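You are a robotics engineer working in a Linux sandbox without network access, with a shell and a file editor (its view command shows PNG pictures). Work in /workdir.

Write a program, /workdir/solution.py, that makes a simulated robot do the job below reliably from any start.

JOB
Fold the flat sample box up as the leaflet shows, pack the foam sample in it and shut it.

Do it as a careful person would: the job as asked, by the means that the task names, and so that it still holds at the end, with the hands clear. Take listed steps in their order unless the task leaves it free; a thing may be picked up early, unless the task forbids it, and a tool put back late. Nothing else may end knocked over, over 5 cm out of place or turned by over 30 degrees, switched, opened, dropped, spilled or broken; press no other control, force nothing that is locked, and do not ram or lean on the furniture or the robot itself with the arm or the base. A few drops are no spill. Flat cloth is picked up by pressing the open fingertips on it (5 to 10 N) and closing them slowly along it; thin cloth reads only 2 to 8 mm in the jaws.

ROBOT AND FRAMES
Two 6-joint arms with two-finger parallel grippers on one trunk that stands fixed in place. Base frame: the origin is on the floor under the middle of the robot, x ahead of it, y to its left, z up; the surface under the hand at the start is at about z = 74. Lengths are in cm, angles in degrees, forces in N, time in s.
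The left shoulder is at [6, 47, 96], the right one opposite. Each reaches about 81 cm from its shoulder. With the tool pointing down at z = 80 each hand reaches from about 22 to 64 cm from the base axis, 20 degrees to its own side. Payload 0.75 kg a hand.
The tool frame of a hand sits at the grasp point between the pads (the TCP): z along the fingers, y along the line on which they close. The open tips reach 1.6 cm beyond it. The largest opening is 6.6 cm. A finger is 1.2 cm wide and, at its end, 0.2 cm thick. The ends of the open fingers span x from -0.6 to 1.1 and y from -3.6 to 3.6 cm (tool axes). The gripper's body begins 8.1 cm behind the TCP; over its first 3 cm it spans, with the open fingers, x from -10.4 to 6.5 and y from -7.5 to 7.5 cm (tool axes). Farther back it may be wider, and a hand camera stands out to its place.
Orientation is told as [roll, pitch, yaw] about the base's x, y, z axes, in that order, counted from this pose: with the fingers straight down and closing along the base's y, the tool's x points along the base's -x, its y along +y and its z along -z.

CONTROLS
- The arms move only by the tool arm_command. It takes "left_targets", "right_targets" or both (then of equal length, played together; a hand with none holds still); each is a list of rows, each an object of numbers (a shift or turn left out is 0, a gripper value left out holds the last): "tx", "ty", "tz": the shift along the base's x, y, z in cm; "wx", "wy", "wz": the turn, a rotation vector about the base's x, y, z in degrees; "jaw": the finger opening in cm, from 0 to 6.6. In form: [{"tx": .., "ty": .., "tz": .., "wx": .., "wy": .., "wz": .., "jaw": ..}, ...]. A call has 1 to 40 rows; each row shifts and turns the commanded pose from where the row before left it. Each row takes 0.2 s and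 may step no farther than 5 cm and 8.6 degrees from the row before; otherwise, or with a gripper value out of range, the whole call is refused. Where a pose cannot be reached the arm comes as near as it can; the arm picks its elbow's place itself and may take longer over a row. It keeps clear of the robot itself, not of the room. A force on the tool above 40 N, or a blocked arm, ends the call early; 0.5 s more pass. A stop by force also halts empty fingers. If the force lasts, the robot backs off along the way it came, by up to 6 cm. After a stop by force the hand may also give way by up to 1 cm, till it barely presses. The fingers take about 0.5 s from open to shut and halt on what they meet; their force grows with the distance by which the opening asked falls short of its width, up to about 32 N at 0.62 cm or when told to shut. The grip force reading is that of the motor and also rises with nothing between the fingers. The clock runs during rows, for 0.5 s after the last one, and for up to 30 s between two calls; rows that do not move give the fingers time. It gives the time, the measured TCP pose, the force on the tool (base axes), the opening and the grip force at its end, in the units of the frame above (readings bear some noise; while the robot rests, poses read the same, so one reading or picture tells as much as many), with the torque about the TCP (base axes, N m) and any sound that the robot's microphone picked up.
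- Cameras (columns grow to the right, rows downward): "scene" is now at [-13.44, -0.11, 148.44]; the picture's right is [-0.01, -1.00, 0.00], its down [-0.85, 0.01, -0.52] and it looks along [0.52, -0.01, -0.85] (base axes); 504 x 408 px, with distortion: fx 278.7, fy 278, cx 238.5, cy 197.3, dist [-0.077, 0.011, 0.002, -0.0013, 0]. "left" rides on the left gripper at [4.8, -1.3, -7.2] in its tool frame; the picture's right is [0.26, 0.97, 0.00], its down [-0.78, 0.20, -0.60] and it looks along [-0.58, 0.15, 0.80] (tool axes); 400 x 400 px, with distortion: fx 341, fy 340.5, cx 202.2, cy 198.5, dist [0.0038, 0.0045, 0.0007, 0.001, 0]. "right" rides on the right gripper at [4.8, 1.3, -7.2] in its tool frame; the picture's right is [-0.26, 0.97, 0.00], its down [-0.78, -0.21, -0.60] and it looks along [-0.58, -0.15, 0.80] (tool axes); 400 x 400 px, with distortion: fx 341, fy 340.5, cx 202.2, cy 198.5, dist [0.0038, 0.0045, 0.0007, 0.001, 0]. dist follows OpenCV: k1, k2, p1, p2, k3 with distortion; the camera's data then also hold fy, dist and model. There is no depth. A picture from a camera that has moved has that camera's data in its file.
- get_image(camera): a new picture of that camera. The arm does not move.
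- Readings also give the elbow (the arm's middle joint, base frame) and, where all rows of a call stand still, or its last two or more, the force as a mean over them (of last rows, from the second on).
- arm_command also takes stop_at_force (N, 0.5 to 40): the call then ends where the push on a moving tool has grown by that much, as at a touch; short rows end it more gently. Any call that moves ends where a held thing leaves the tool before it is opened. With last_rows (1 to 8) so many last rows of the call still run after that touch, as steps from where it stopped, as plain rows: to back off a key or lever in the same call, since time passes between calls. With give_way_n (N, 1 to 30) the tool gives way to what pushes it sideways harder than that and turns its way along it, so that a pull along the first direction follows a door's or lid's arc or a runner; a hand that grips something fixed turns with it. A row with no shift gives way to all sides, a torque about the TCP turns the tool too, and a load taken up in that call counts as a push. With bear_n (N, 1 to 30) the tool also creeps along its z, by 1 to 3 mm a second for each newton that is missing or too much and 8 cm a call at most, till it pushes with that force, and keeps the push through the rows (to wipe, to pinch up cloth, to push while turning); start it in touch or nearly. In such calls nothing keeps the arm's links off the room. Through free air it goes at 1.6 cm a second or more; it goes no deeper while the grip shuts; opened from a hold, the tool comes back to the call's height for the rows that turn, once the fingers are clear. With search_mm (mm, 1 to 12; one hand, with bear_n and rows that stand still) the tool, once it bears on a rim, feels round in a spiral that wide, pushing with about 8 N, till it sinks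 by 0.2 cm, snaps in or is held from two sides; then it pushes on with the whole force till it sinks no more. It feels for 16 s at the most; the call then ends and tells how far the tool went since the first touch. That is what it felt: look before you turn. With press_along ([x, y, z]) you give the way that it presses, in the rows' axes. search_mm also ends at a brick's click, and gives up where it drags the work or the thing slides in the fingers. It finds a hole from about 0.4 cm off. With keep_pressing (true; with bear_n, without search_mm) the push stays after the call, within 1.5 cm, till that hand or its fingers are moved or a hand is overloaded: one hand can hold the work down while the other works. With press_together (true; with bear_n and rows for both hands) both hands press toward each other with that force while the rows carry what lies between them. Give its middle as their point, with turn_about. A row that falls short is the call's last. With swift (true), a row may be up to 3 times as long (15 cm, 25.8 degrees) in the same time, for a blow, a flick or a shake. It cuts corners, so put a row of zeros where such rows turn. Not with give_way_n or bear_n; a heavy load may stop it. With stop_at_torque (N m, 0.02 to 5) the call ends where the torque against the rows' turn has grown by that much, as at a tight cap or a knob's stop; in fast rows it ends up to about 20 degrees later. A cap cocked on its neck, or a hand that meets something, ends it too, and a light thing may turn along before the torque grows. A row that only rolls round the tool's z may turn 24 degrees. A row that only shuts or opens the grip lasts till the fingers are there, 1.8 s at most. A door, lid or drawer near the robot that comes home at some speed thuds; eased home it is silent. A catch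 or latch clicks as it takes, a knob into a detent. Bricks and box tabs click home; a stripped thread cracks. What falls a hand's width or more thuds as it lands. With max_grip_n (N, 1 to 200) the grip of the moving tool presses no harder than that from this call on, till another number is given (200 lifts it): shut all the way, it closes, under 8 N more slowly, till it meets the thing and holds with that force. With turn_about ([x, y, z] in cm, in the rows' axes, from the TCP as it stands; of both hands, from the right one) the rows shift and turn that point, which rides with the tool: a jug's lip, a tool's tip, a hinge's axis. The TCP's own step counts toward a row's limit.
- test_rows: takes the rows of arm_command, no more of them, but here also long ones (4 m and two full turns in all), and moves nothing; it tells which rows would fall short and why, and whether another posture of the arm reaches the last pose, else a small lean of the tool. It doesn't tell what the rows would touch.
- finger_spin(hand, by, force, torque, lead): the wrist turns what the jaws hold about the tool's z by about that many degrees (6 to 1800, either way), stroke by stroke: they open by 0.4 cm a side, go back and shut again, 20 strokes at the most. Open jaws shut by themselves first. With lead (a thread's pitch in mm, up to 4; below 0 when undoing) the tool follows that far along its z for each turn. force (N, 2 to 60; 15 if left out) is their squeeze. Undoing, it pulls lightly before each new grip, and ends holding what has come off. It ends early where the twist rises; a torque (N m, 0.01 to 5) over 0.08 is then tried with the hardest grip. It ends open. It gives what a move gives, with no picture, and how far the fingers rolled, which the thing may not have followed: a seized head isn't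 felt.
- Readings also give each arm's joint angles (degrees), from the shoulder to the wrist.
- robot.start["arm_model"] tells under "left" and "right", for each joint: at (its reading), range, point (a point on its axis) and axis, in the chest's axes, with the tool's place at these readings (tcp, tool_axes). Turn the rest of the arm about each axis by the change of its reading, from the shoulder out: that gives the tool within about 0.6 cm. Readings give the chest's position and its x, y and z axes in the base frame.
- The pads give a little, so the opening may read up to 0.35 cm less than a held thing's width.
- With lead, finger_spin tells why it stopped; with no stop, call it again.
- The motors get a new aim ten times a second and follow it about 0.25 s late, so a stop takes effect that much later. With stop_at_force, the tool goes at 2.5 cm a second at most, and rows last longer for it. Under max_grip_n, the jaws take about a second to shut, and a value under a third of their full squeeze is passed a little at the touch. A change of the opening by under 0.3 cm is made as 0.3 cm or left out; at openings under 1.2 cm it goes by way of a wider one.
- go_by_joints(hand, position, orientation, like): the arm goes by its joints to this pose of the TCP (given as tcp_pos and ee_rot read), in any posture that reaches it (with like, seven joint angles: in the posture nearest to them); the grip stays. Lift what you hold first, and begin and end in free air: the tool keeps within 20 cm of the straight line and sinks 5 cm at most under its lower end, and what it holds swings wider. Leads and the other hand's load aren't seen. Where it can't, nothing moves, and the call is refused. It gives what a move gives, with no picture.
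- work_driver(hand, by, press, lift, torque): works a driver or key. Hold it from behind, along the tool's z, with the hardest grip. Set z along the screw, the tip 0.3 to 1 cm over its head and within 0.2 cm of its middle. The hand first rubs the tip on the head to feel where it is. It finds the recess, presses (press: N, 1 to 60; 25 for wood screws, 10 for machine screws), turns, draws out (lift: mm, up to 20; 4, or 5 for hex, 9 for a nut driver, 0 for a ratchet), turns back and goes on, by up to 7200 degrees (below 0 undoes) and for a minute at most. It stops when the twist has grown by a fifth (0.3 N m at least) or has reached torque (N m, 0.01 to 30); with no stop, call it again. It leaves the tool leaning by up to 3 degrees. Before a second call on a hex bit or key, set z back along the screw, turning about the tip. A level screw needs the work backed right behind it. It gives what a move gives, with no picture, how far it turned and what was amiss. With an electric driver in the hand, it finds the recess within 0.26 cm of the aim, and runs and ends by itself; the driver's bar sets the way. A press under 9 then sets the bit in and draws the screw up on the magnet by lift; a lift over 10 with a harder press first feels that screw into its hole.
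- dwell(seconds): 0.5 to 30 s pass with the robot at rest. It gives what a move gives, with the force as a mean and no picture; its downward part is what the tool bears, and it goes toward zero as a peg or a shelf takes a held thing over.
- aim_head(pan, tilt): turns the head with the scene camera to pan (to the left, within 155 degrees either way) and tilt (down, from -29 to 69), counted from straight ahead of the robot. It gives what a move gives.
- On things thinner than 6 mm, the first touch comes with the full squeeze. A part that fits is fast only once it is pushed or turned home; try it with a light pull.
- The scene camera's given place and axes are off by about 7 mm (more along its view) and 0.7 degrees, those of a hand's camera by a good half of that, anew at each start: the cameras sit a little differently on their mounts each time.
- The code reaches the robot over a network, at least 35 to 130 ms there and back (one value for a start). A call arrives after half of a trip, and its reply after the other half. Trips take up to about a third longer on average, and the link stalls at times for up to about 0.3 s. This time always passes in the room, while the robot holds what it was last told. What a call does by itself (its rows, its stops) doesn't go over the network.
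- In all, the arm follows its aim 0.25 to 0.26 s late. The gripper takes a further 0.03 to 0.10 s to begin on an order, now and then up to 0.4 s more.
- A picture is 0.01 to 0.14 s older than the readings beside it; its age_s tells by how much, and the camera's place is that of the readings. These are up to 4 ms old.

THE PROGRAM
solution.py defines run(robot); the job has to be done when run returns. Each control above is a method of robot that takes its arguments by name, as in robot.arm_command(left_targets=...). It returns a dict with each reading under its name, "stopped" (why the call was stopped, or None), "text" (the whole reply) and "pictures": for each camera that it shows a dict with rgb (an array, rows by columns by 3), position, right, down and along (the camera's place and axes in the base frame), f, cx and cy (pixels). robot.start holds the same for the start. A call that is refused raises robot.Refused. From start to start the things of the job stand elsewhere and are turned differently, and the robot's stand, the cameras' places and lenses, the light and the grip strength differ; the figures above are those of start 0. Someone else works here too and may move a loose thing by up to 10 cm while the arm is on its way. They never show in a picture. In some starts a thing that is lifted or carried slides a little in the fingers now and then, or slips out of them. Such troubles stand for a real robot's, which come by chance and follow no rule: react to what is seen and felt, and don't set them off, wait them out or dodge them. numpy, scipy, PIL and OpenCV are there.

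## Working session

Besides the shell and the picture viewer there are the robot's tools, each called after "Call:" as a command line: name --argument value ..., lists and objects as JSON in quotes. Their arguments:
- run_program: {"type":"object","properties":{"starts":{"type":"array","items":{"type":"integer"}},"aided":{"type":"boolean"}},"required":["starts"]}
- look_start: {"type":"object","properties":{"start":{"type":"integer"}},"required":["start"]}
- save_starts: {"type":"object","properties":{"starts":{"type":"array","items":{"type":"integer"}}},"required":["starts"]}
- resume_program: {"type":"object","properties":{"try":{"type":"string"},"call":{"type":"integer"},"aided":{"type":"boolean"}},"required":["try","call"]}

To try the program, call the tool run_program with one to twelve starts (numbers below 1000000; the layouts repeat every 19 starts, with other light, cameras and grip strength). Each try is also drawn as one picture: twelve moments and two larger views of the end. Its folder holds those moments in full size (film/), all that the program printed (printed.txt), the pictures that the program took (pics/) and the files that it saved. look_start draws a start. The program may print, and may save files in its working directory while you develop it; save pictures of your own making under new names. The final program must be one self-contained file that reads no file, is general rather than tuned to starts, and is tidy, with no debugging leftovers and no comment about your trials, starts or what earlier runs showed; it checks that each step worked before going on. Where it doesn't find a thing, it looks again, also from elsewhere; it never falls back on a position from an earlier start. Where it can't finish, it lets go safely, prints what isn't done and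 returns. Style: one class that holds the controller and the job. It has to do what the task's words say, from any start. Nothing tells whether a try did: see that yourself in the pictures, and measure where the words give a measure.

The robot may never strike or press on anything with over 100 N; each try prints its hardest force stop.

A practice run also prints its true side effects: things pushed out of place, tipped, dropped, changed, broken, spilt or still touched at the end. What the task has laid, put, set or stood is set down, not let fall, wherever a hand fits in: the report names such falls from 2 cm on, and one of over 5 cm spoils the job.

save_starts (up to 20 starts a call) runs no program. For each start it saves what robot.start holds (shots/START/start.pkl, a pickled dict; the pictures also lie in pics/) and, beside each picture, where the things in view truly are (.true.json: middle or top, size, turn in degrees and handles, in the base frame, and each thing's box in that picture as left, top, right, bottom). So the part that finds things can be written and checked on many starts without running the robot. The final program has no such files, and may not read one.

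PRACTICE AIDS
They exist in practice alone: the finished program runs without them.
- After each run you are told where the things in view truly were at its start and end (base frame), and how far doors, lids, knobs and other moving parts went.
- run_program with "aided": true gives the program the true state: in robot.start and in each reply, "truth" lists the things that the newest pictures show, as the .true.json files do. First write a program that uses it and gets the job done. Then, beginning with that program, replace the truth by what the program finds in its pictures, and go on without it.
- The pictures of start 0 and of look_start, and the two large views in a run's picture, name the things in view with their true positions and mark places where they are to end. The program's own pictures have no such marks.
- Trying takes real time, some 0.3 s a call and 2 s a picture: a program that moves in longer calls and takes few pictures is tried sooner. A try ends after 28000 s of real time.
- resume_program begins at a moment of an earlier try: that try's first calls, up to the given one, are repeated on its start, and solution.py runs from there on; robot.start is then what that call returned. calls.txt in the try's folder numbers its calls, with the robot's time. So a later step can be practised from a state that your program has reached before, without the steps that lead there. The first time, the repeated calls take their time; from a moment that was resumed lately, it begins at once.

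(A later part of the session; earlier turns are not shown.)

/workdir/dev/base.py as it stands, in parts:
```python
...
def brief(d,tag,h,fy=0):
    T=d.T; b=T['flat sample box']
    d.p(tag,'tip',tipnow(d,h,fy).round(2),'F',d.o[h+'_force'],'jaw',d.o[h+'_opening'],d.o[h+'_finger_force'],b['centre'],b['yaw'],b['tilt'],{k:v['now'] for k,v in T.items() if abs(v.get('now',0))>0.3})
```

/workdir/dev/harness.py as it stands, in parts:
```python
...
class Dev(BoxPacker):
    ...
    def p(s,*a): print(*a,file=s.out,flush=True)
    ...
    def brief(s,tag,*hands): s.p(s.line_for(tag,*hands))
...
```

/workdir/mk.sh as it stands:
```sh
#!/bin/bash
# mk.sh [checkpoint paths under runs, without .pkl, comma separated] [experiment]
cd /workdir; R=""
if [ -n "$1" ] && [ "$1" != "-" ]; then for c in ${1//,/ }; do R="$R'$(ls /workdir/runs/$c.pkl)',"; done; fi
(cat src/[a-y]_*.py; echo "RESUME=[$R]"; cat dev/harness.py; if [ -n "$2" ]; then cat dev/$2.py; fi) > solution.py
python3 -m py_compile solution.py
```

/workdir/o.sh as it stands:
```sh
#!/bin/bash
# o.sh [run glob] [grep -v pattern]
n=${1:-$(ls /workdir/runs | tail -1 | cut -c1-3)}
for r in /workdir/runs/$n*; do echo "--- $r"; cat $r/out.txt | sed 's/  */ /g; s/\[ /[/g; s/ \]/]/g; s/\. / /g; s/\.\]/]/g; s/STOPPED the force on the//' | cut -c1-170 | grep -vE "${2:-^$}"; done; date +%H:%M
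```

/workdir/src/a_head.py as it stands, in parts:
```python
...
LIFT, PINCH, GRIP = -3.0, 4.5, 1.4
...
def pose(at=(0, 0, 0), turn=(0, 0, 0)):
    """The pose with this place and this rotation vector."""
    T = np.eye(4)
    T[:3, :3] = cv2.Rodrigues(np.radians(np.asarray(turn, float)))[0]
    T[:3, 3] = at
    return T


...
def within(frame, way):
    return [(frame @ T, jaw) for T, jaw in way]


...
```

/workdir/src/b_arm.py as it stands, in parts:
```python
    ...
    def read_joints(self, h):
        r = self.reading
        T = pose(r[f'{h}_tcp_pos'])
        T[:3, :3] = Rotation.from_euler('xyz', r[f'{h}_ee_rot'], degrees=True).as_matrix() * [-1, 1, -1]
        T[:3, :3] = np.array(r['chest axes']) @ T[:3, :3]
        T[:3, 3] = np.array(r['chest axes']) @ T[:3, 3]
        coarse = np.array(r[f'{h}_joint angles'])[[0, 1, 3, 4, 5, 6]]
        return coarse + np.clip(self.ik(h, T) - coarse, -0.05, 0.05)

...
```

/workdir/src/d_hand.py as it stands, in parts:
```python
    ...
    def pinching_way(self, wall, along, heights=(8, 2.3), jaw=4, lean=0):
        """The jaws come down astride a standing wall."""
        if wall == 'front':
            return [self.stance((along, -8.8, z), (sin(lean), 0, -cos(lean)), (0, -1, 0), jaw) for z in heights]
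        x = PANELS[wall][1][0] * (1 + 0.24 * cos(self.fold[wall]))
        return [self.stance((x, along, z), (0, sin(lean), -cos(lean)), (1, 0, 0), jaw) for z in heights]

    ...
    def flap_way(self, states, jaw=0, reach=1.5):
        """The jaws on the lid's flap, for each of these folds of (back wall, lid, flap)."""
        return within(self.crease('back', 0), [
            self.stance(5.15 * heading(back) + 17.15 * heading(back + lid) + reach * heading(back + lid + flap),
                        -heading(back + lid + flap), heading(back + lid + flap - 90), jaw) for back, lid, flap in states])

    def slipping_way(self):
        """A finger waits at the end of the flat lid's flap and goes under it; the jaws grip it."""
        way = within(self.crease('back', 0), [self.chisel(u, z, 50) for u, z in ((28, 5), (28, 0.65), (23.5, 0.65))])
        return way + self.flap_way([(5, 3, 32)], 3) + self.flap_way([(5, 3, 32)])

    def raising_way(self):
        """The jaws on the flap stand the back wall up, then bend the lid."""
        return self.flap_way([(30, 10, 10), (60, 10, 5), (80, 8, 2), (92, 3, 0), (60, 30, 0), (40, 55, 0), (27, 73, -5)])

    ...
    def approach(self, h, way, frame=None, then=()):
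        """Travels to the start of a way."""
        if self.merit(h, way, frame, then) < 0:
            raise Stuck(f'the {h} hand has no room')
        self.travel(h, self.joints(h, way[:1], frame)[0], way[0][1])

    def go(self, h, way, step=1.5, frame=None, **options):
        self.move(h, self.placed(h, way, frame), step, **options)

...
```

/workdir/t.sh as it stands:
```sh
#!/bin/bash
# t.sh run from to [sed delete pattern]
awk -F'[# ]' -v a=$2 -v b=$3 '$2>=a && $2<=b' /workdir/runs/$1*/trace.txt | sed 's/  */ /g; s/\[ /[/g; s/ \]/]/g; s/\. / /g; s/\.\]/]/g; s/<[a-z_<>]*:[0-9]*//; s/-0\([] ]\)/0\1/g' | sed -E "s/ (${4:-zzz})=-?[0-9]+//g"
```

```bash
cd /workdir && ./o.sh 073; ./t.sh 073 0 300 'fs|ns|ffe|nfe|nbe|front'; cat /tmp/pl.txt
```

```text
--- /workdir/runs/073_start4
== prepare_lid call 259 t=563 cpu=1
 #260 look 419/2 [35.3 0.5 4.9] back=5(0) lid=-5(-0) flap=-2(0) fbe=79(76) fw=-1(1) nbe=89(89) nw=-1(0)
 foam [34.9 -40.8 180] true [36 -40.8 1]
 arranged lid 0s
 #262 look 344/4 [35.4 0.5 5.1] err[-0.7 -0.1 -0.5]
 #287 look 301/8 [35.4 0.7 5.9] err[-0.6 -0.2 -0.4] inner=88(96) back=10(6) lid=24(29) flap=3(0) fw=2(1) nw=-2(0)
 #296 look 341/8 [35.3 0.6 6.2] err[-0.6 -0.2 -0.4] inner=88(96) back=5(6) lid=5(4) flap=-6(-11) fw=82(85) nw=-2(0)
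 LET GO <run_path>.Stuck: the left hand has no room
== prepare_lid2 call 300 t=673 cpu=6
 #301 look 463/4 [35.2 0.7 6.1] back=6(6) lid=4(4) flap=-9(-11) fbe=89(92) fw=83(85) nbe=89(89) nw=-2(0)
 foam [34.9 -40.8 180] true [36 -40.8 1]
 arranged lid 0s
 #303 look 400/2 [35.3 0.7 6.3] err[-0.6 -0.1 -0.3]
 #322 look 369/9 [35.1 1 7.1] err[-0.6 -0.1 -0.5] back=20(20) lid=21(21) flap=4(0) fw=82(85) nw=2(0)
 #332 look 352/9 [35 0.8 7.4] err[-0.6 -0.2 -0.4] back=15(16) lid=-10(-11) flap=-6(-9) fw=84(86) nw=2(0)
 LET GO <run_path>.Stuck: the left hand has no room
== prepare_lid3 call 336 t=757 cpu=11
end 336 757.2 cpu=11
#336 final front=90 top=85 inner=94 back=16 lid=-11 flap=-9 fs=89 ffe=90 fbe=92 fw=86 ns=89 nfe=90 nbe=89
02:18
#261 travel:442 r:[0.1 -8.9 7.3] miss[-0.1 0.1 0.7] j3.95 [36 0.7 5.6] top=91 inner=88 fbe=76
#263 pinch:1117 r:[0 -8.7 1.5] miss[0 -0.1 -0.1] j3.95 [36 0.7 5.6] top=91 inner=88 fbe=76
#264 pinch:1119 r:[0 -8.7 1.4] miss[0 -0.1 0] j0.53 [36 0.9 5.8] top=92 inner=89 fbe=76
#265 travel:442 l:[6.3 9.8 7.9] miss[0.2 -0.5 0.4] j3.5 [36 0.9 5.7] top=92 inner=89 fbe=76
#266 roll:1161 l:[6.2 9.4 3.4] miss[0.1 -0.1 0.1] j3.5 [36 0.9 5.7] top=92 inner=89 fbe=76
#267 settle:359 l:[6.3 9.2 3.6] miss[-0.1 0 -0.1] j3.5 [36 0.8 5.7] top=92 inner=89 fbe=76
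#268 roll:1163 l:[6.3 9.2 3.6] miss[-0.1 0.1 -0.1] j0.08 [35.9 0.8 5.6] top=92 inner=89 fbe=81
#269 roll:1164 l:[8.4 5.4 3.6] miss[0.1 0 -0.2] j0.08 [36 0.8 5.6] tilt 1 top=92 inner=89 back=-1 fbe=155
#271 roll:1167 l:[6.1 8.9 8.1] miss[0.3 -0.2 0.1] j2.7 [35.8 0.8 7] top=91 inner=89 fbe=92
#272 travel:442 l:[0.2 35.1 8.1] miss[-0.2 -0.3 -0.5] j6.57 [35.8 0.8 6.8] top=91 inner=89 fbe=92
#273 raise_back:1627 l:[0 34.7 3.8] miss[0 0 -0.5] j6.57 [35.8 0.8 6.8] top=91 inner=89 fbe=92
#274 settle:359 l:[0.4 34.8 3.6] miss[-0.4 -0.1 -0.4] j6.57 [35.8 0.8 6.8] top=91 inner=89 fbe=92
#275 settle:359 l:[0 34.7 3.6] miss[0 0 -0.3] j6.57 [35.8 0.8 6.8] top=91 inner=89 fbe=92
#276 settle:359 l:[0.2 34.7 3.6] miss[-0.2 0 -0.4] j6.57 [35.8 0.7 6.8] top=91 inner=89 fbe=92
#277 raise_back:1629 r:[0.1 -9 1.5] miss[0 -0.2 -0.1] j0.53 [35.9 0.5 6.7] tilt 15 top=91 inner=89 back=-8 lid=-6 fbe=92
#278 raise_back:1630 l:[0.3 30.2 3.5] miss[-0.3 0 -0.2] j6.57 [36 0.4 6.3] tilt 15 top=91 inner=89 back=-8 lid=-6 fbe=92
#279 raise_back:1631 r:[0.1 -8.8 1.5] miss[-0.1 0 -0.1] j0.53 [36.1 0.7 5.4] top=91 inner=89 back=4 lid=4 fbe=92
#280 raise_back:1632 l:[0.6 32.1 4.5] miss[-0.6 0 -0.7] j3.0 [36.1 0.7 5.4] top=91 inner=89 back=6 lid=5 flap=1 fbe=92
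#281 raise_back:1633 l:[0.2 32.1 4.3] miss[-0.2 0 -0.4] j0.08 [35.9 0.8 5.6] top=91 inner=89 back=4 lid=6 flap=30 fbe=92
#282 raise_back:1634 l:[0.4 7.4 23.3] miss[-0.4 -0.4 0.5] j0.08 [36.1 1 5.9] tilt 10 top=93 inner=88 back=17 lid=83 flap=-12 fbe=92
#284 raise_back:1636 l:[-0.1 10.2 21.6] miss[0.1 0.2 -0.8] j0.08 [36 1 6.6] tilt 1 top=84 inner=96 back=30 lid=70 flap=-6 fbe=92
#286 raise_back:1640 l:[-0.1 20.4 26.5] miss[0.1 0.1 -0.4] j3.99 [36 0.9 6.2] top=84 inner=96 back=6 lid=29 fbe=92
#288 travel:442 l:[12.5 32.4 13.7] miss[0.2 -0.1 0] j3.5 [36 0.9 6] top=84 inner=96 back=6 lid=29 fbe=92
#289 roll:1161 l:[12.5 25.2 8.8] miss[0.3 -0.1 0] j3.5 [36 0.9 6] top=84 inner=96 back=6 lid=29 fbe=92
#290 settle:359 l:[12.5 25 8.7] miss[0.2 0.1 0.1] j3.5 [36 0.9 6] top=84 inner=96 back=6 lid=29 fbe=92
#291 settle:359 l:[12.7 25 8.8] miss[0 0.1 0] j3.5 [36 0.9 6] top=84 inner=96 back=6 lid=29 fbe=92
#292 roll:1163 l:[12.6 25.1 8.9] miss[0.1 -0.1 -0.1] j0.08 [36 0.9 6] top=84 inner=96 back=8 lid=27 fbe=92
#293 roll:1164 l:[6.3 25.3 9.4] miss[-0.4 -0.6 -0.1] j0.49 [35.9 0.9 6.6] top=84 inner=96 back=14 lid=13 flap=-20 fbe=92 fw=145
#295 roll:1167 l:[8.8 29.7 17.2] miss[0.4 0.6 -0.7] j2.7 [35.9 0.8 6.6] top=84 inner=96 back=6 lid=4 flap=-11 fbe=92 fw=85
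#297 let_go:1728 l:[9.9 34.8 22.5] miss[-0.5 -0.1 -0.4] j2.7 [35.9 0.8 6.6] top=84 inner=96 back=6 lid=4 flap=-11 fbe=92 fw=85
#298 travel:442 l:[-0.2 39.4 28.6] miss[-0.2 0.2 -0.2] j2.7 [35.9 0.8 6.6] top=84 inner=96 back=6 lid=4 flap=-11 fbe=92 fw=85
#299 let_go:1728 r:[0 -8.6 8.8] miss[-0.1 -0.2 0.1] j6.57 [35.9 0.8 6.6] top=84 inner=96 back=6 lid=4 flap=-11 fbe=92 fw=85
#300 travel:442 r:[-9.4 -39.8 28.6] miss[0.5 0 -0.2] j6.57 top=84 inner=96 back=6 lid=4 flap=-11 fbe=92 fw=85

0: STUCK raise_sides the foam has slipped from the jaws ['<module>:48', 'raise_sides:1412', 'raise_side:1447', 'arrange:40', 'arrange:1217', 'park_foam:1294', 'carry_foam:38', 'carry_foam:1326'] drags 0 foams 0
2: STUCK raise_sides the foam has slipped from the jaws ['<module>:48', 'raise_sides:1414', 'crack_near_side:1428', 'arrange:40', 'arrange:1217', 'park_foam:1294', 'carry_foam:38', 'carry_foam:1326'] drags 0 foams 0
4: STUCK fold_ears the foam has slipped from the jaws ['<module>:48', 'fold_ears:1478', 'arrange:40', 'arrange:1217', 'park_foam:1294', 'carry_foam:38', 'carry_foam:1326'] drags 1 foams 0
6: STUCK raise_sides the foam has slipped from the jaws ['<module>:48', 'raise_sides:1412', 'raise_side:1447', 'arrange:40', 'arrange:1217', 'park_foam:1294', 'carry_foam:38', 'carry_foam:1326'] drags 0 foams 0
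8: STUCK raise_sides the foam has slipped from the jaws ['<module>:48', 'raise_sides:1412', 'raise_side:1447', 'arrange:40', 'arrange:1217', 'park_foam:1294', 'carry_foam:38', 'carry_foam:1326'] drags 0 foams 0
10: STUCK raise_sides the foam has slipped from the jaws ['<module>:48', 'raise_sides:1412', 'raise_side:1447', 'arrange:40', 'arrange:1217', 'park_foam:1294', 'carry_foam:38', 'carry_foam:1326'] drags 0 foams 0
12: STUCK raise_sides the foam has slipped from the jaws ['<module>:48', 'raise_sides:1412', 'raise_side:1447', 'arrange:40', 'arrange:1217', 'park_foam:1294', 'carry_foam:38', 'carry_foam:1326'] drags 0 foams 0
14: STUCK raise_sides the foam has slipped from the jaws ['<module>:48', 'raise_sides:1412', 'raise_side:1447', 'arrange:40', 'arrange:1217', 'park_foam:1294', 'carry_foam:38', 'carry_foam:1326'] drags 0 foams 0
16: STUCK raise_sides the foam has slipped from the jaws ['<module>:48', 'raise_sides:1412', 'raise_side:1447', 'arrange:40', 'arrange:1217', 'park_foam:1294', 'carry_foam:38', 'carry_foam:1326'] drags 0 foams 0
18: STUCK raise_sides the foam has slipped from the jaws ['<module>:48', 'raise_sides:1414', 'crack_near_side:1428', 'arrange:40', 'arrange:1217', 'park_foam:1294', 'carry_foam:38', 'carry_foam:1326'] drags 1 foams 0
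1: STUCK raise_sides the foam has slipped from the jaws ['<module>:48', 'raise_sides:1412', 'raise_side:1447', 'arrange:40', 'arrange:1217', 'park_foam:1294', 'carry_foam:38', 'carry_foam:1326'] drags 0 foams 0
3: STUCK raise_sides the foam has slipped from the jaws ['<module>:48', 'raise_sides:1412', 'raise_side:1447', 'arrange:40', 'arrange:1217', 'park_foam:1294', 'carry_foam:38', 'carry_foam:1326'] drags 0 foams 0
5: STUCK raise_sides the foam has slipped from the jaws ['<module>:48', 'raise_sides:1412', 'raise_side:1447', 'arrange:40', 'arrange:1217', 'park_foam:1294', 'carry_foam:38', 'carry_foam:1326'] drags 0 foams 0
7: STUCK raise_sides the foam has slipped from the jaws ['<module>:48', 'raise_sides:1412', 'raise_side:1447', 'arrange:40', 'arrange:1217', 'park_foam:1294', 'carry_foam:38', 'carry_foam:1326'] drags 0 foams 0
9: STUCK raise_sides the foam has slipped from the jaws ['<module>:48', 'raise_sides:1412', 'raise_side:1447', 'arrange:40', 'arrange:1217', 'park_foam:1294', 'carry_foam:38', 'carry_foam:1326'] drags 0 foams 0
11: STUCK raise_sides the foam has slipped from the jaws ['<module>:48', 'raise_sides:1412', 'raise_side:1447', 'arrange:40', 'arrange:1217', 'park_foam:1294', 'carry_foam:38', 'carry_foam:1326'] drags 0 foams 0
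13: STUCK raise_sides the foam has slipped from the jaws ['<module>:48', 'raise_sides:1412', 'raise_side:1447', 'arrange:40', 'arrange:1217', 'park_foam:1294', 'carry_foam:38', 'carry_foam:1326'] drags 0 foams 0
15: STUCK raise_sides the foam has slipped from the jaws ['<module>:48', 'raise_sides:1412', 'raise_side:1447', 'arrange:40', 'arrange:1217', 'park_foam:1294', 'carry_foam:38', 'carry_foam:1326'] drags 0 foams 0
17: STUCK raise_sides the foam has slipped from the jaws ['<module>:48', 'raise_sides:1412', 'raise_side:1447', 'arrange:40', 'arrange:1217', 'park_foam:1294', 'carry_foam:38', 'carry_foam:1326'] drags 0 foams 0
```

```bash
cd /workdir && awk '/^[0-9]+ /{n=$1} n>=22 && n<=26' runs/073_start4/texts.txt | head -5; grep -c . runs/073_start4/texts.txt; for n in 281 282 283 284; do grep -A18 "^$n " runs/073_start4/texts.txt | grep -E "^$n|ee_rot|force|moment|opening|tcp" | tr '\n' ' ' | sed 's/_tcp_pos//g; s/finger_force/ff/g'; echo; done; ./t.sh 073 303 340 'fs|ns|ffe|nfe|nbe|front|fbe' | grep -v settle; ls runs/073_start4 runs/073_start4/film
```

```text
1465
281 arm_command clock: 611.7 left: [32.69, 33.76, 79.16] left_ee_rot: [-49.9, -0.6, 3.7] left_force: [1.3, -0.7, 3.4] left_moment: [-0.34, -0.26, 0.22] left_opening: 0.08 left_ff: 33.3 right: [36.15, -6.94, 76.81] right_ee_rot: [-0.8, 4.0, -170.1] right_force: [-5.7, -7.5, 3.1] right_moment: [0.24, 0.08, -0.01] right_opening: 0.53 right_ff: 32.8 
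282 arm_command clock: 617.7 left: [35.89, 8.04, 98.95] left_ee_rot: [8.0, -1.1, 4.3] left_force: [-8.9, 16.3, -10.3] left_moment: [-0.06, 0.06, 0.01] left_opening: 0.08 left_ff: 33.1 right: [36.34, -6.88, 76.89] right_ee_rot: [-1.0, 4.1, -169.9] right_force: [-3.4, -5.5, 4.8] right_moment: [1.42, -0.04, 0.06] right_opening: 0.8 right_ff: 33.3 
283 dwell clock: 620.2 left: [35.9, 7.95, 98.99] left_ee_rot: [8.0, -1.2, 4.3] left_force: [-7.8, 14.9, -9.2] left_mean force: [-7.91, 16.0, -9.9] left_moment: [-0.12, -0.06, 0.0] left_opening: 0.08 left_ff: 32.8 right: [36.39, -6.85, 76.93] right_ee_rot: [-1.0, 4.2, -169.9] right_force: [-2.8, -5.3, 4.7] right_mean force: [-3.11, -5.63, 5.05] right_moment: [1.02, -0.09, 0.07] right_opening: 0.68 right_ff: 33.2 
284 arm_command clock: 622.0 left: [35.13, 10.75, 97.21] left_ee_rot: [5.4, -1.8, 4.6] left_force: [-5.0, 9.9, -1.8] left_moment: [0.18, 0.21, 0.08] left_opening: 0.08 left_ff: 33.4 right: [36.32, -6.81, 76.93] right_ee_rot: [-0.9, 4.3, -169.6] right_force: [-2.6, -2.5, 4.6] right_moment: [0.06, 0.01, 0.07] right_opening: 0.53 right_ff: 33.1 
#304 pinch:1117 r:[0 -8.6 1.3] miss[0 -0.2 0.1] j3.95 [35.9 0.8 6.6] top=84 inner=96 back=6 lid=4 flap=-11 fw=85
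#306 pinch:1119 r:[0.1 -8.9 1.3] miss[-0.1 0.1 0.1] j0.53 [35.9 0.8 6.8] top=84 inner=96 back=6 lid=4 flap=-11 fw=85
#307 travel:442 l:[-0.7 34.9 7.7] miss[0.7 -0.1 -0.1] j6.57 [36 0.9 7.2] top=84 inner=96 back=6 lid=4 flap=-11 fw=85
#308 raise_back:1627 l:[0.2 34.8 3.7] miss[-0.2 -0.1 -0.4] j6.57 [36 0.9 7.2] top=84 inner=96 back=6 lid=4 flap=-11 fw=85
#312 raise_back:1629 r:[0.2 -9.1 1.5] miss[-0.2 -0.1 0] j0.53 [36.1 0.5 7.1] tilt 15 top=84 inner=96 back=-4 lid=-8 flap=-11 fw=85
#313 raise_back:1630 l:[0.2 30.4 3.6] miss[-0.2 -0.1 -0.4] j6.57 [36.1 0.5 7.1] tilt 15 top=84 inner=96 back=-5 lid=-8 flap=-11 fw=85
#314 raise_back:1631 r:[-0.1 -8.8 1.4] miss[0.1 0 0] j0.53 [35.8 0.9 6.6] top=84 inner=96 back=2 lid=8 flap=-10 fw=85
#315 raise_back:1632 l:[0.4 32 4.5] miss[-0.4 0.1 -0.6] j3.0 [35.8 0.9 6.6] top=84 inner=96 back=3 lid=11 flap=-9 fw=85
#316 raise_back:1633 l:[0.3 32 4.6] miss[-0.3 0.1 -0.7] j0.08 [35.8 1 6.5] top=84 inner=96 lid=11 flap=27 fw=85
#317 raise_back:1634 l:[0.2 6.9 24.1] miss[-0.2 0.1 -0.3] j0.08 [35.7 1.1 7.2] tilt 3 top=87 inner=94 back=63 lid=37 flap=-8 fw=85
#319 raise_back:1636 l:[-0.1 10.5 21.3] miss[0.1 -0.1 -0.5] j0.08 [35.7 1.1 7.8] top=85 inner=95 back=33 lid=67 flap=-4 fw=85
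#321 raise_back:1640 l:[0 20.4 26.5] miss[0 0.1 -0.4] j3.99 [35.7 1.2 7.5] top=85 inner=95 back=20 lid=21 fw=85
#323 travel:442 l:[9.6 28.3 19.2] miss[0.2 -0.1 -0.1] j3.5 [35.7 1.2 7.4] top=85 inner=95 back=20 lid=21 fw=85
#324 roll:1161 l:[9.7 22.2 13.4] miss[0.1 -0.5 0] j3.5 [35.7 1.2 7.4] top=85 inner=95 back=20 lid=21 fw=85
#328 roll:1163 l:[9.6 22 13.4] miss[0.2 -0.3 0] j0.08 [35.6 1.2 8] top=85 inner=95 back=20 lid=21 fw=81
#329 roll:1164 l:[6.3 24.3 11.1] miss[-0.4 -0.8 0.2] j0.57 [35.6 1.1 8.4] top=85 inner=95 back=27 lid=4 flap=-21 fw=145
#331 roll:1167 l:[8.9 27.5 19.9] miss[0.3 0.7 -0.8] j2.7 [35.6 1 7.8] top=85 inner=95 back=16 lid=-11 flap=-9 fw=86
#333 let_go:1728 l:[9.7 32.2 25.7] miss[-0.3 0 -0.3] j2.7 [35.6 1 7.8] top=85 inner=95 back=16 lid=-11 flap=-9 fw=86
#334 travel:442 l:[0.9 39.1 28.8] miss[-0.2 0.2 -0.4] j2.7 [35.6 1 7.7] top=85 inner=95 back=16 lid=-11 flap=-9 fw=86
#335 let_go:1728 r:[0 -8.8 9] miss[0 -0.1 -0.2] j6.57 [35.6 1 7.7] top=85 inner=94 back=16 lid=-11 flap=-9 fw=86
#336 travel:442 r:[-9.7 -39.9 28.8] miss[0.2 -0.1 -0.4] j6.57 top=85 inner=94 back=16 lid=-11 flap=-9 fw=86
runs/073_start4:
calls.txt
ck_prepare_lid.pkl
ck_prepare_lid2.pkl
ck_prepare_lid3.pkl
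film
film.png
log.pkl
out.txt
pics
printed.txt
solution.py
texts.txt
trace.txt

runs/073_start4/film:
00_483s.png
01_510s.png
02_537s.png
03_564s.png
04_572s.png
05_603s.png
06_629s.png
07_657s.png
08_673s.png
09_717s.png
10_742s.png
11_757s.png
```

View /workdir/runs/073_start4/film.png

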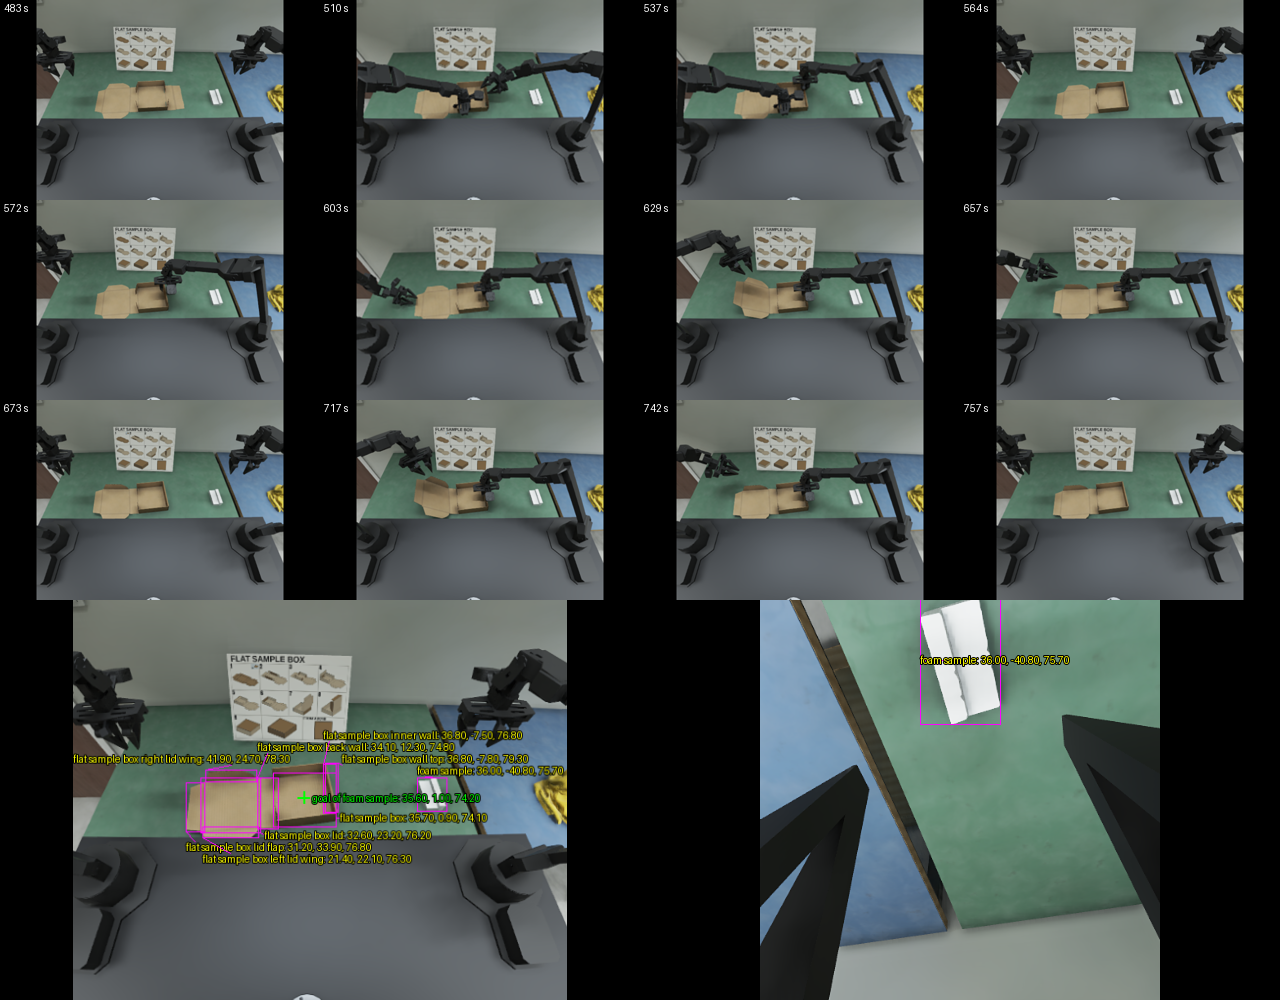

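```bash
cd /workdir && cat > dev/y4.py <<'E'
def raise_back(self):
    s=self
    under, grip = self.slipping_way(), self.pinching_way('front', 0, [GRIP], 0)
    self.approach('left', under + self.raising_way())
    self.go('left', under[1:2])
    self.go('right', within(pose((0, -9.1, 0), (15, 0, 0)) @ pose((0, 9.1, 0)), grip))
    self.go('left', under[2:3])
    self.go('right', grip)
    self.go('left', under[3:4])
    self.go('left', under[4:])
    for st in [(10,4,26),(16,6,20),(23,8,15),(30,10,10),(37,10,9),(45,10,7),(52,10,6),(60,10,5),(70,9,3),(80,8,2),(92,3,0)]:
        self.go('left',self.flap_way([st])); r=s.reading
        s.brief(str(st),'left'); s.p('     ',r['right_moment'],r['right_opening'],r['left_force'],r['left_moment'])
    for k in ('back wall','left back ear','right back ear','left side','lid'): s.p(k,s.T[k])
    raise Halt
Dev.raise_back=raise_back
Dev.jutting_ears=lambda s:[]
E
./mk.sh 072_start4/ck_prepare_lid y4
```

```text
(no output)
```

Call:
resume_program --try "072_start4" --call 259 --aided true

```text
start 4: the program ran to its end; ended at 601 s after 23 calls; force stops 0; side effects: sample box front is still touched; sample box inner is still touched; sample box flap is still touched; sample box does not stay where it was left; picture: runs/074_start4/film.png
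truly, at the start (base frame, cm): flat sample box middle [36.2, 4.1, 74.1], turned 10.0 degrees; foam sample middle [36.8, -24.4, 75.7], turned 47.0 degrees; flat sample box inside top [36.2, 4.3, 74.2], turned 10.0 degrees; flat sample box inner wall middle [39.2, -12.8, 74.1], turned to -0.0 degrees (shut 90.0, open 0.0); flat sample box left front ear middle [26.2, -9.5, 74.1], turned to -0.0 degrees (shut 90.0, open 0.0); flat sample box wall top middle [38.7, -10.0, 74.1], turned to -0.0 degrees (shut 90.0, open 0.0); flat sample box front wall middle [38.2, -7.3, 74.1], turned to -0.0 degrees (shut 90.0, open 0.0); flat sample box back wall middle [34.1, 15.5, 74.1], turned to -0.0 degrees (shut 90.0, open 0.0); flat sample box left back ear middle [22.2, 13.3, 74.1], turned to 0.0 degrees (shut 90.0, open 0.0); flat sample box lid middle [32.1, 26.5, 74.1], turned to 0.0 degrees (shut 90.0, open 0.0); flat sample box right back ear middle [46.1, 17.6, 74.1], turned to 0.0 degrees (shut 90.0, open 0.0); flat sample box left side middle [24.2, 2.0, 74.1], turned to 0.0 degrees (shut 90.0, open 0.0); flat sample box left lid wing middle [20.9, 24.9, 74.1], turned to 0.0 degrees (shut 90.0, open 0.0); flat sample box right side middle [48.2, 6.3, 74.1], turned to 0.0 degrees (shut 90.0, open 0.0); flat sample box right front ear middle [50.2, -5.2, 74.1], turned to -0.0 degrees (shut 90.0, open 0.0); flat sample box right lid wing middle [43.2, 28.9, 74.1], turned to 0.0 degrees (shut 90.0, open 0.0)
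truly, at the end (base frame, cm): flat sample box middle [36.2, 1.0, 76.2], turned 6.0 degrees; foam sample middle [36.0, -40.8, 75.7], turned 1.0 degrees; flat sample box inside top [36.2, 1.1, 76.4], turned 6.0 degrees; flat sample box inner wall middle [37.1, -7.7, 77.0], turned to 86.3 degrees (shut 90.0, open 0.0); flat sample box front wall middle [37.1, -8.2, 77.0], turned to 90.5 degrees (shut 90.0, open 0.0); flat sample box lid flap middle [35.7, 7.8, 98.6], turned to -15.8 degrees (shut 90.0, open 0.0); flat sample box wall top middle [37.1, -8.4, 79.5], turned to 94.2 degrees (shut 90.0, open 0.0); flat sample box lid middle [35.3, 11.2, 88.4], turned to 85.2 degrees (shut 90.0, open 0.0); flat sample box left side middle [26.7, -0.4, 78.9], turned to 89.3 degrees (shut 90.0, open 0.0); flat sample box right side middle [45.8, 1.5, 78.7], turned to 89.2 degrees (shut 90.0, open 0.0); flat sample box left lid wing middle [24.0, 10.0, 88.9], turned to 0.2 degrees (shut 90.0, open 0.0); flat sample box right lid wing middle [46.6, 12.2, 88.7], turned to 0.6 degrees (shut 90.0, open 0.0); flat sample box left back ear middle [28.5, 8.8, 80.7], turned to 79.5 degrees (shut 90.0, open 0.0); flat sample box back wall middle [35.1, 12.1, 79.3], turned to 14.8 degrees (shut 90.0, open 0.0); leaflet for the sample box middle [70.5, 5.5, 87.3], turned -93.0 degrees
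truly, parts that move: flat sample box inner wall turns from 90 (shut) to 0 (open) degrees: -0 at the start, -0 to 89.2 on the way, 86.3 at the end; flat sample box left front ear turns from 90 (shut) to 0 (open) degrees: -0 at the start, -0 to -0 on the way, -0 at the end; flat sample box wall top turns from 90 (shut) to 0 (open) degrees: -0 at the start, -0 to 94.2 on the way, 94.2 at the end; flat sample box front wall turns from 90 (shut) to 0 (open) degrees: -0 at the start, -0 to 90.5 on the way, 90.5 at the end; flat sample box back wall turns from 90 (shut) to 0 (open) degrees: -0 at the start, -8.2 to 14.8 on the way, 14.8 at the end; flat sample box left back ear turns from 90 (shut) to 0 (open) degrees: 0 at the start, 0 to 79.5 on the way, 79.5 at the end; flat sample box lid turns from 90 (shut) to 0 (open) degrees: 0 at the start, -6 to 85.2 on the way, 85.2 at the end; flat sample box right back ear turns from 90 (shut) to 0 (open) degrees: 0 at the start, 0 to 78.8 on the way, 78.8 at the end
```

```bash
cd /workdir && ./o.sh 074 | sed -E 's/ (fs|ns|ffe|nfe|front)=-?[0-9]+//g'; tail -7 runs/074*/out.txt | cut -c1-500
```

```text
--- /workdir/runs/074_start4
== prepare_lid call 259 t=563 cpu=1
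 #260 look 420/1 [35.3 0.5 4.9] back=5(0) lid=-5(-0) flap=-2(0) fbe=79(76) fw=-1(1) nbe=89(89) nw=-1(0)
 foam [34.9 -40.8 180] true [36 -40.8 1]
 arranged lid 0s
 #262 look 350/5 [35.4 0.5 5] err[-0.7 -0.2 -0.6]
#272 (10, 4, 26) l:[0.3 31.7 6.8] miss[-0.3 0 -0.7] j0.08 [36 0.9 4.8] tilt 1 top=92 inner=89 back=8 lid=7 flap=23 fbe=76 nbe=89
 [0.15, 0.03, -0.06] 0.53 [5.6, -0.7, -8.4] [0.19, 0.02, -0.1]
#273 (16, 6, 20) l:[0.4 30.8 9.5] miss[-0.4 -0.1 -0.5] j0.08 [36.1 0.9 4.6] tilt 2 top=92 inner=88 back=10 lid=12 flap=19 fbe=76 nbe=89
 [0.18, 0.0, -0.06] 0.53 [-1.5, -1.3, -7.3] [0.01, 0.1, -0.34]
#274 (23, 8, 15) l:[0.4 29.2 12.7] miss[-0.4 0.1 -0.7] j0.08 [36.1 0.9 4.8] tilt 3 top=93 inner=88 back=10 lid=21 flap=12 fbe=76 nbe=89
 [0.3, 0.02, -0.01] 0.53 [-0.4, 0.5, -7.9] [-0.25, 0.31, -0.44]
#275 (30, 10, 10) l:[0.3 27.4 15.5] miss[-0.3 -0 -0.7] j0.08 [36.2 0.9 5] tilt 4 top=94 inner=87 back=10 lid=29 flap=7 fbe=76 nbe=89
 [0.36, 0.13, 0.1] 0.53 [1.6, -0.1, -7.5] [-0.13, 0.11, -0.24]
#276 (37, 10, 9) l:[0.2 25.6 17.5] miss[-0.2 -0.1 -0.5] j0.08 [36.1 1 5.1] tilt 4 top=94 inner=87 back=11 lid=36 flap=5 fbe=76 nbe=89
 [0.45, 0.17, 0.16] 0.57 [1.3, -0.8, -8.7] [0.04, -0.57, 0.24]
#277 (45, 10, 7) l:[-0.2 23.1 18.9] miss[0.2 -0.1 0.2] j0.08 [35.9 0.9 5.8] tilt 4 top=93 inner=88 back=11 lid=46 flap=2 fbe=76 nbe=89
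 [0.41, 0.13, 0.22] 0.53 [-5.5, 4.2, -4.0] [-0.03, -0.56, 0.17]
#278 (52, 10, 6) l:[-0.1 20.7 20.4] miss[0.1 -0.1 0.2] j0.08 [35.9 1 5.6] tilt 5 top=93 inner=87 back=11 lid=53 fbe=77 nbe=89
 [0.37, 0.02, 0.07] 0.57 [-7.7, 6.3, -3.8] [-0.09, -0.14, 0.04]
#279 (60, 10, 5) l:[0.1 17.8 21.9] miss[-0.1 -0.1 0.2] j0.08 [36 1 5.4] tilt 6 top=94 inner=87 back=12 lid=61 flap=-3 fbe=77 nbe=89
 [0.43, 0.03, 0.05] 0.61 [-6.6, 6.4, -5.2] [-0.09, -0.17, -0.03]
#280 (70, 9, 3) l:[0.1 14.3 23] miss[-0.1 -0.2 0.3] j0.08 [36 1 5.6] tilt 8 top=94 inner=86 back=12 lid=70 flap=-7 fbe=77 nbe=89
 [0.78, 0.21, 0.18] 0.61 [-6.1, 8.0, -7.8] [-0.11, -0.29, -0.01]
#281 (80, 8, 2) l:[-0.1 10.6 23.4] miss[0.1 -0.2 0.4] j0.08 [35.9 1.1 6.3] tilt 9 top=94 inner=86 back=14 lid=78 flap=-10 fbe=78 nbe=89
 [1.37, -0.22, 0.24] 0.68 [-7.0, 12.9, -9.2] [-0.12, 0.12, 0.03]
#282 (92, 3, 0) l:[0.2 7.1 23.7] miss[-0.2 -0 0.1] j0.08 [36.1 1.1 5.7] tilt 12 top=94 inner=86 back=15 lid=85 flap=-16 fbe=79 nbe=89
 [1.59, -0.1, 0.19] 0.87 [-8.1, 17.1, -12.8] [-0.05, 0.05, -0.03]
back wall {'name': 'flat sample box back wall', 'centre': [35.1, 12.1, 79.2], 'moves': 'turns', 'axis': [1.0, 0.1, -0.01], 'pivot': [35.3, 9.8, 78.1], 'now': 14.8, 'shut_
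left back ear {'name': 'flat sample box left back ear', 'centre': [29.5, 8.9, 76.8], 'handles': [[31.6, 9.0, 75.9]], 'moves': 'turns', 'axis': [0.06, 0.0, -1.0], 'pivot':
right back ear {'name': 'flat sample box right back ear', 'centre': [42.3, 10.2, 80.6], 'handles': [[40.1, 10.5, 80.4]], 'moves': 'turns', 'axis': [0.04, -0.2, 0.98], 'pi
left side {'name': 'flat sample box left side', 'centre': [26.7, -0.4, 78.9], 'moves': 'turns', 'axis': [-0.09, 0.97, 0.2], 'pivot': [26.6, 0.1, 76.3], 'now': 89.3, 'shut
lid {'name': 'flat sample box lid', 'centre': [35.3, 11.2, 88.4], 'moves': 'turns', 'axis': [1.0, 0.1, -0.01], 'pivot': [34.9, 14.4, 80.4], 'now': 85.2, 'shut_open': [90.
end 282 600.8 cpu=4
#282 final [36.1 1.1 5.7] tilt 12 top=94 inner=86 back=15 lid=85 flap=-16 fbe=79 nbe=89
02:21
back wall {'name': 'flat sample box back wall', 'centre': [35.1, 12.1, 79.2], 'moves': 'turns', 'axis': [1.0, 0.1, -0.01], 'pivot': [35.3, 9.8, 78.1], 'now': 14.8, 'shut_open': [90.0, 0.0]}
left back ear {'name': 'flat sample box left back ear', 'centre': [29.5, 8.9, 76.8], 'handles': [[31.6, 9.0, 75.9]], 'moves': 'turns', 'axis': [0.06, 0.0, -1.0], 'pivot': [26.7, 8.7, 76.7], 'now': 88.8, 'shut_open': [90.0, 0.0]}
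right back ear {'name': 'flat sample box right back ear', 'centre': [42.3, 10.2, 80.6], 'handles': [[40.1, 10.5, 80.4]], 'moves': 'turns', 'axis': [0.04, -0.2, 0.98], 'pivot': [45.0, 10.0, 80.5], 'now': 78.8, 'shut_open': [90.0, 0.0]}
left side {'name': 'flat sample box left side', 'centre': [26.7, -0.4, 78.9], 'moves': 'turns', 'axis': [-0.09, 0.97, 0.2], 'pivot': [26.6, 0.1, 76.3], 'now': 89.3, 'shut_open': [90.0, 0.0]}
lid {'name': 'flat sample box lid', 'centre': [35.3, 11.2, 88.4], 'moves': 'turns', 'axis': [1.0, 0.1, -0.01], 'pivot': [34.9, 14.4, 80.4], 'now': 85.2, 'shut_open': [90.0, 0.0]}
end 282 600.8 cpu=4
#282 final [36.1  1.1  5.7] tilt 12 front=90 top=94 inner=86 back=15 lid=85 flap=-16 fs=89 ffe=90 fbe=79 ns=89 nfe=90 nbe=89
```

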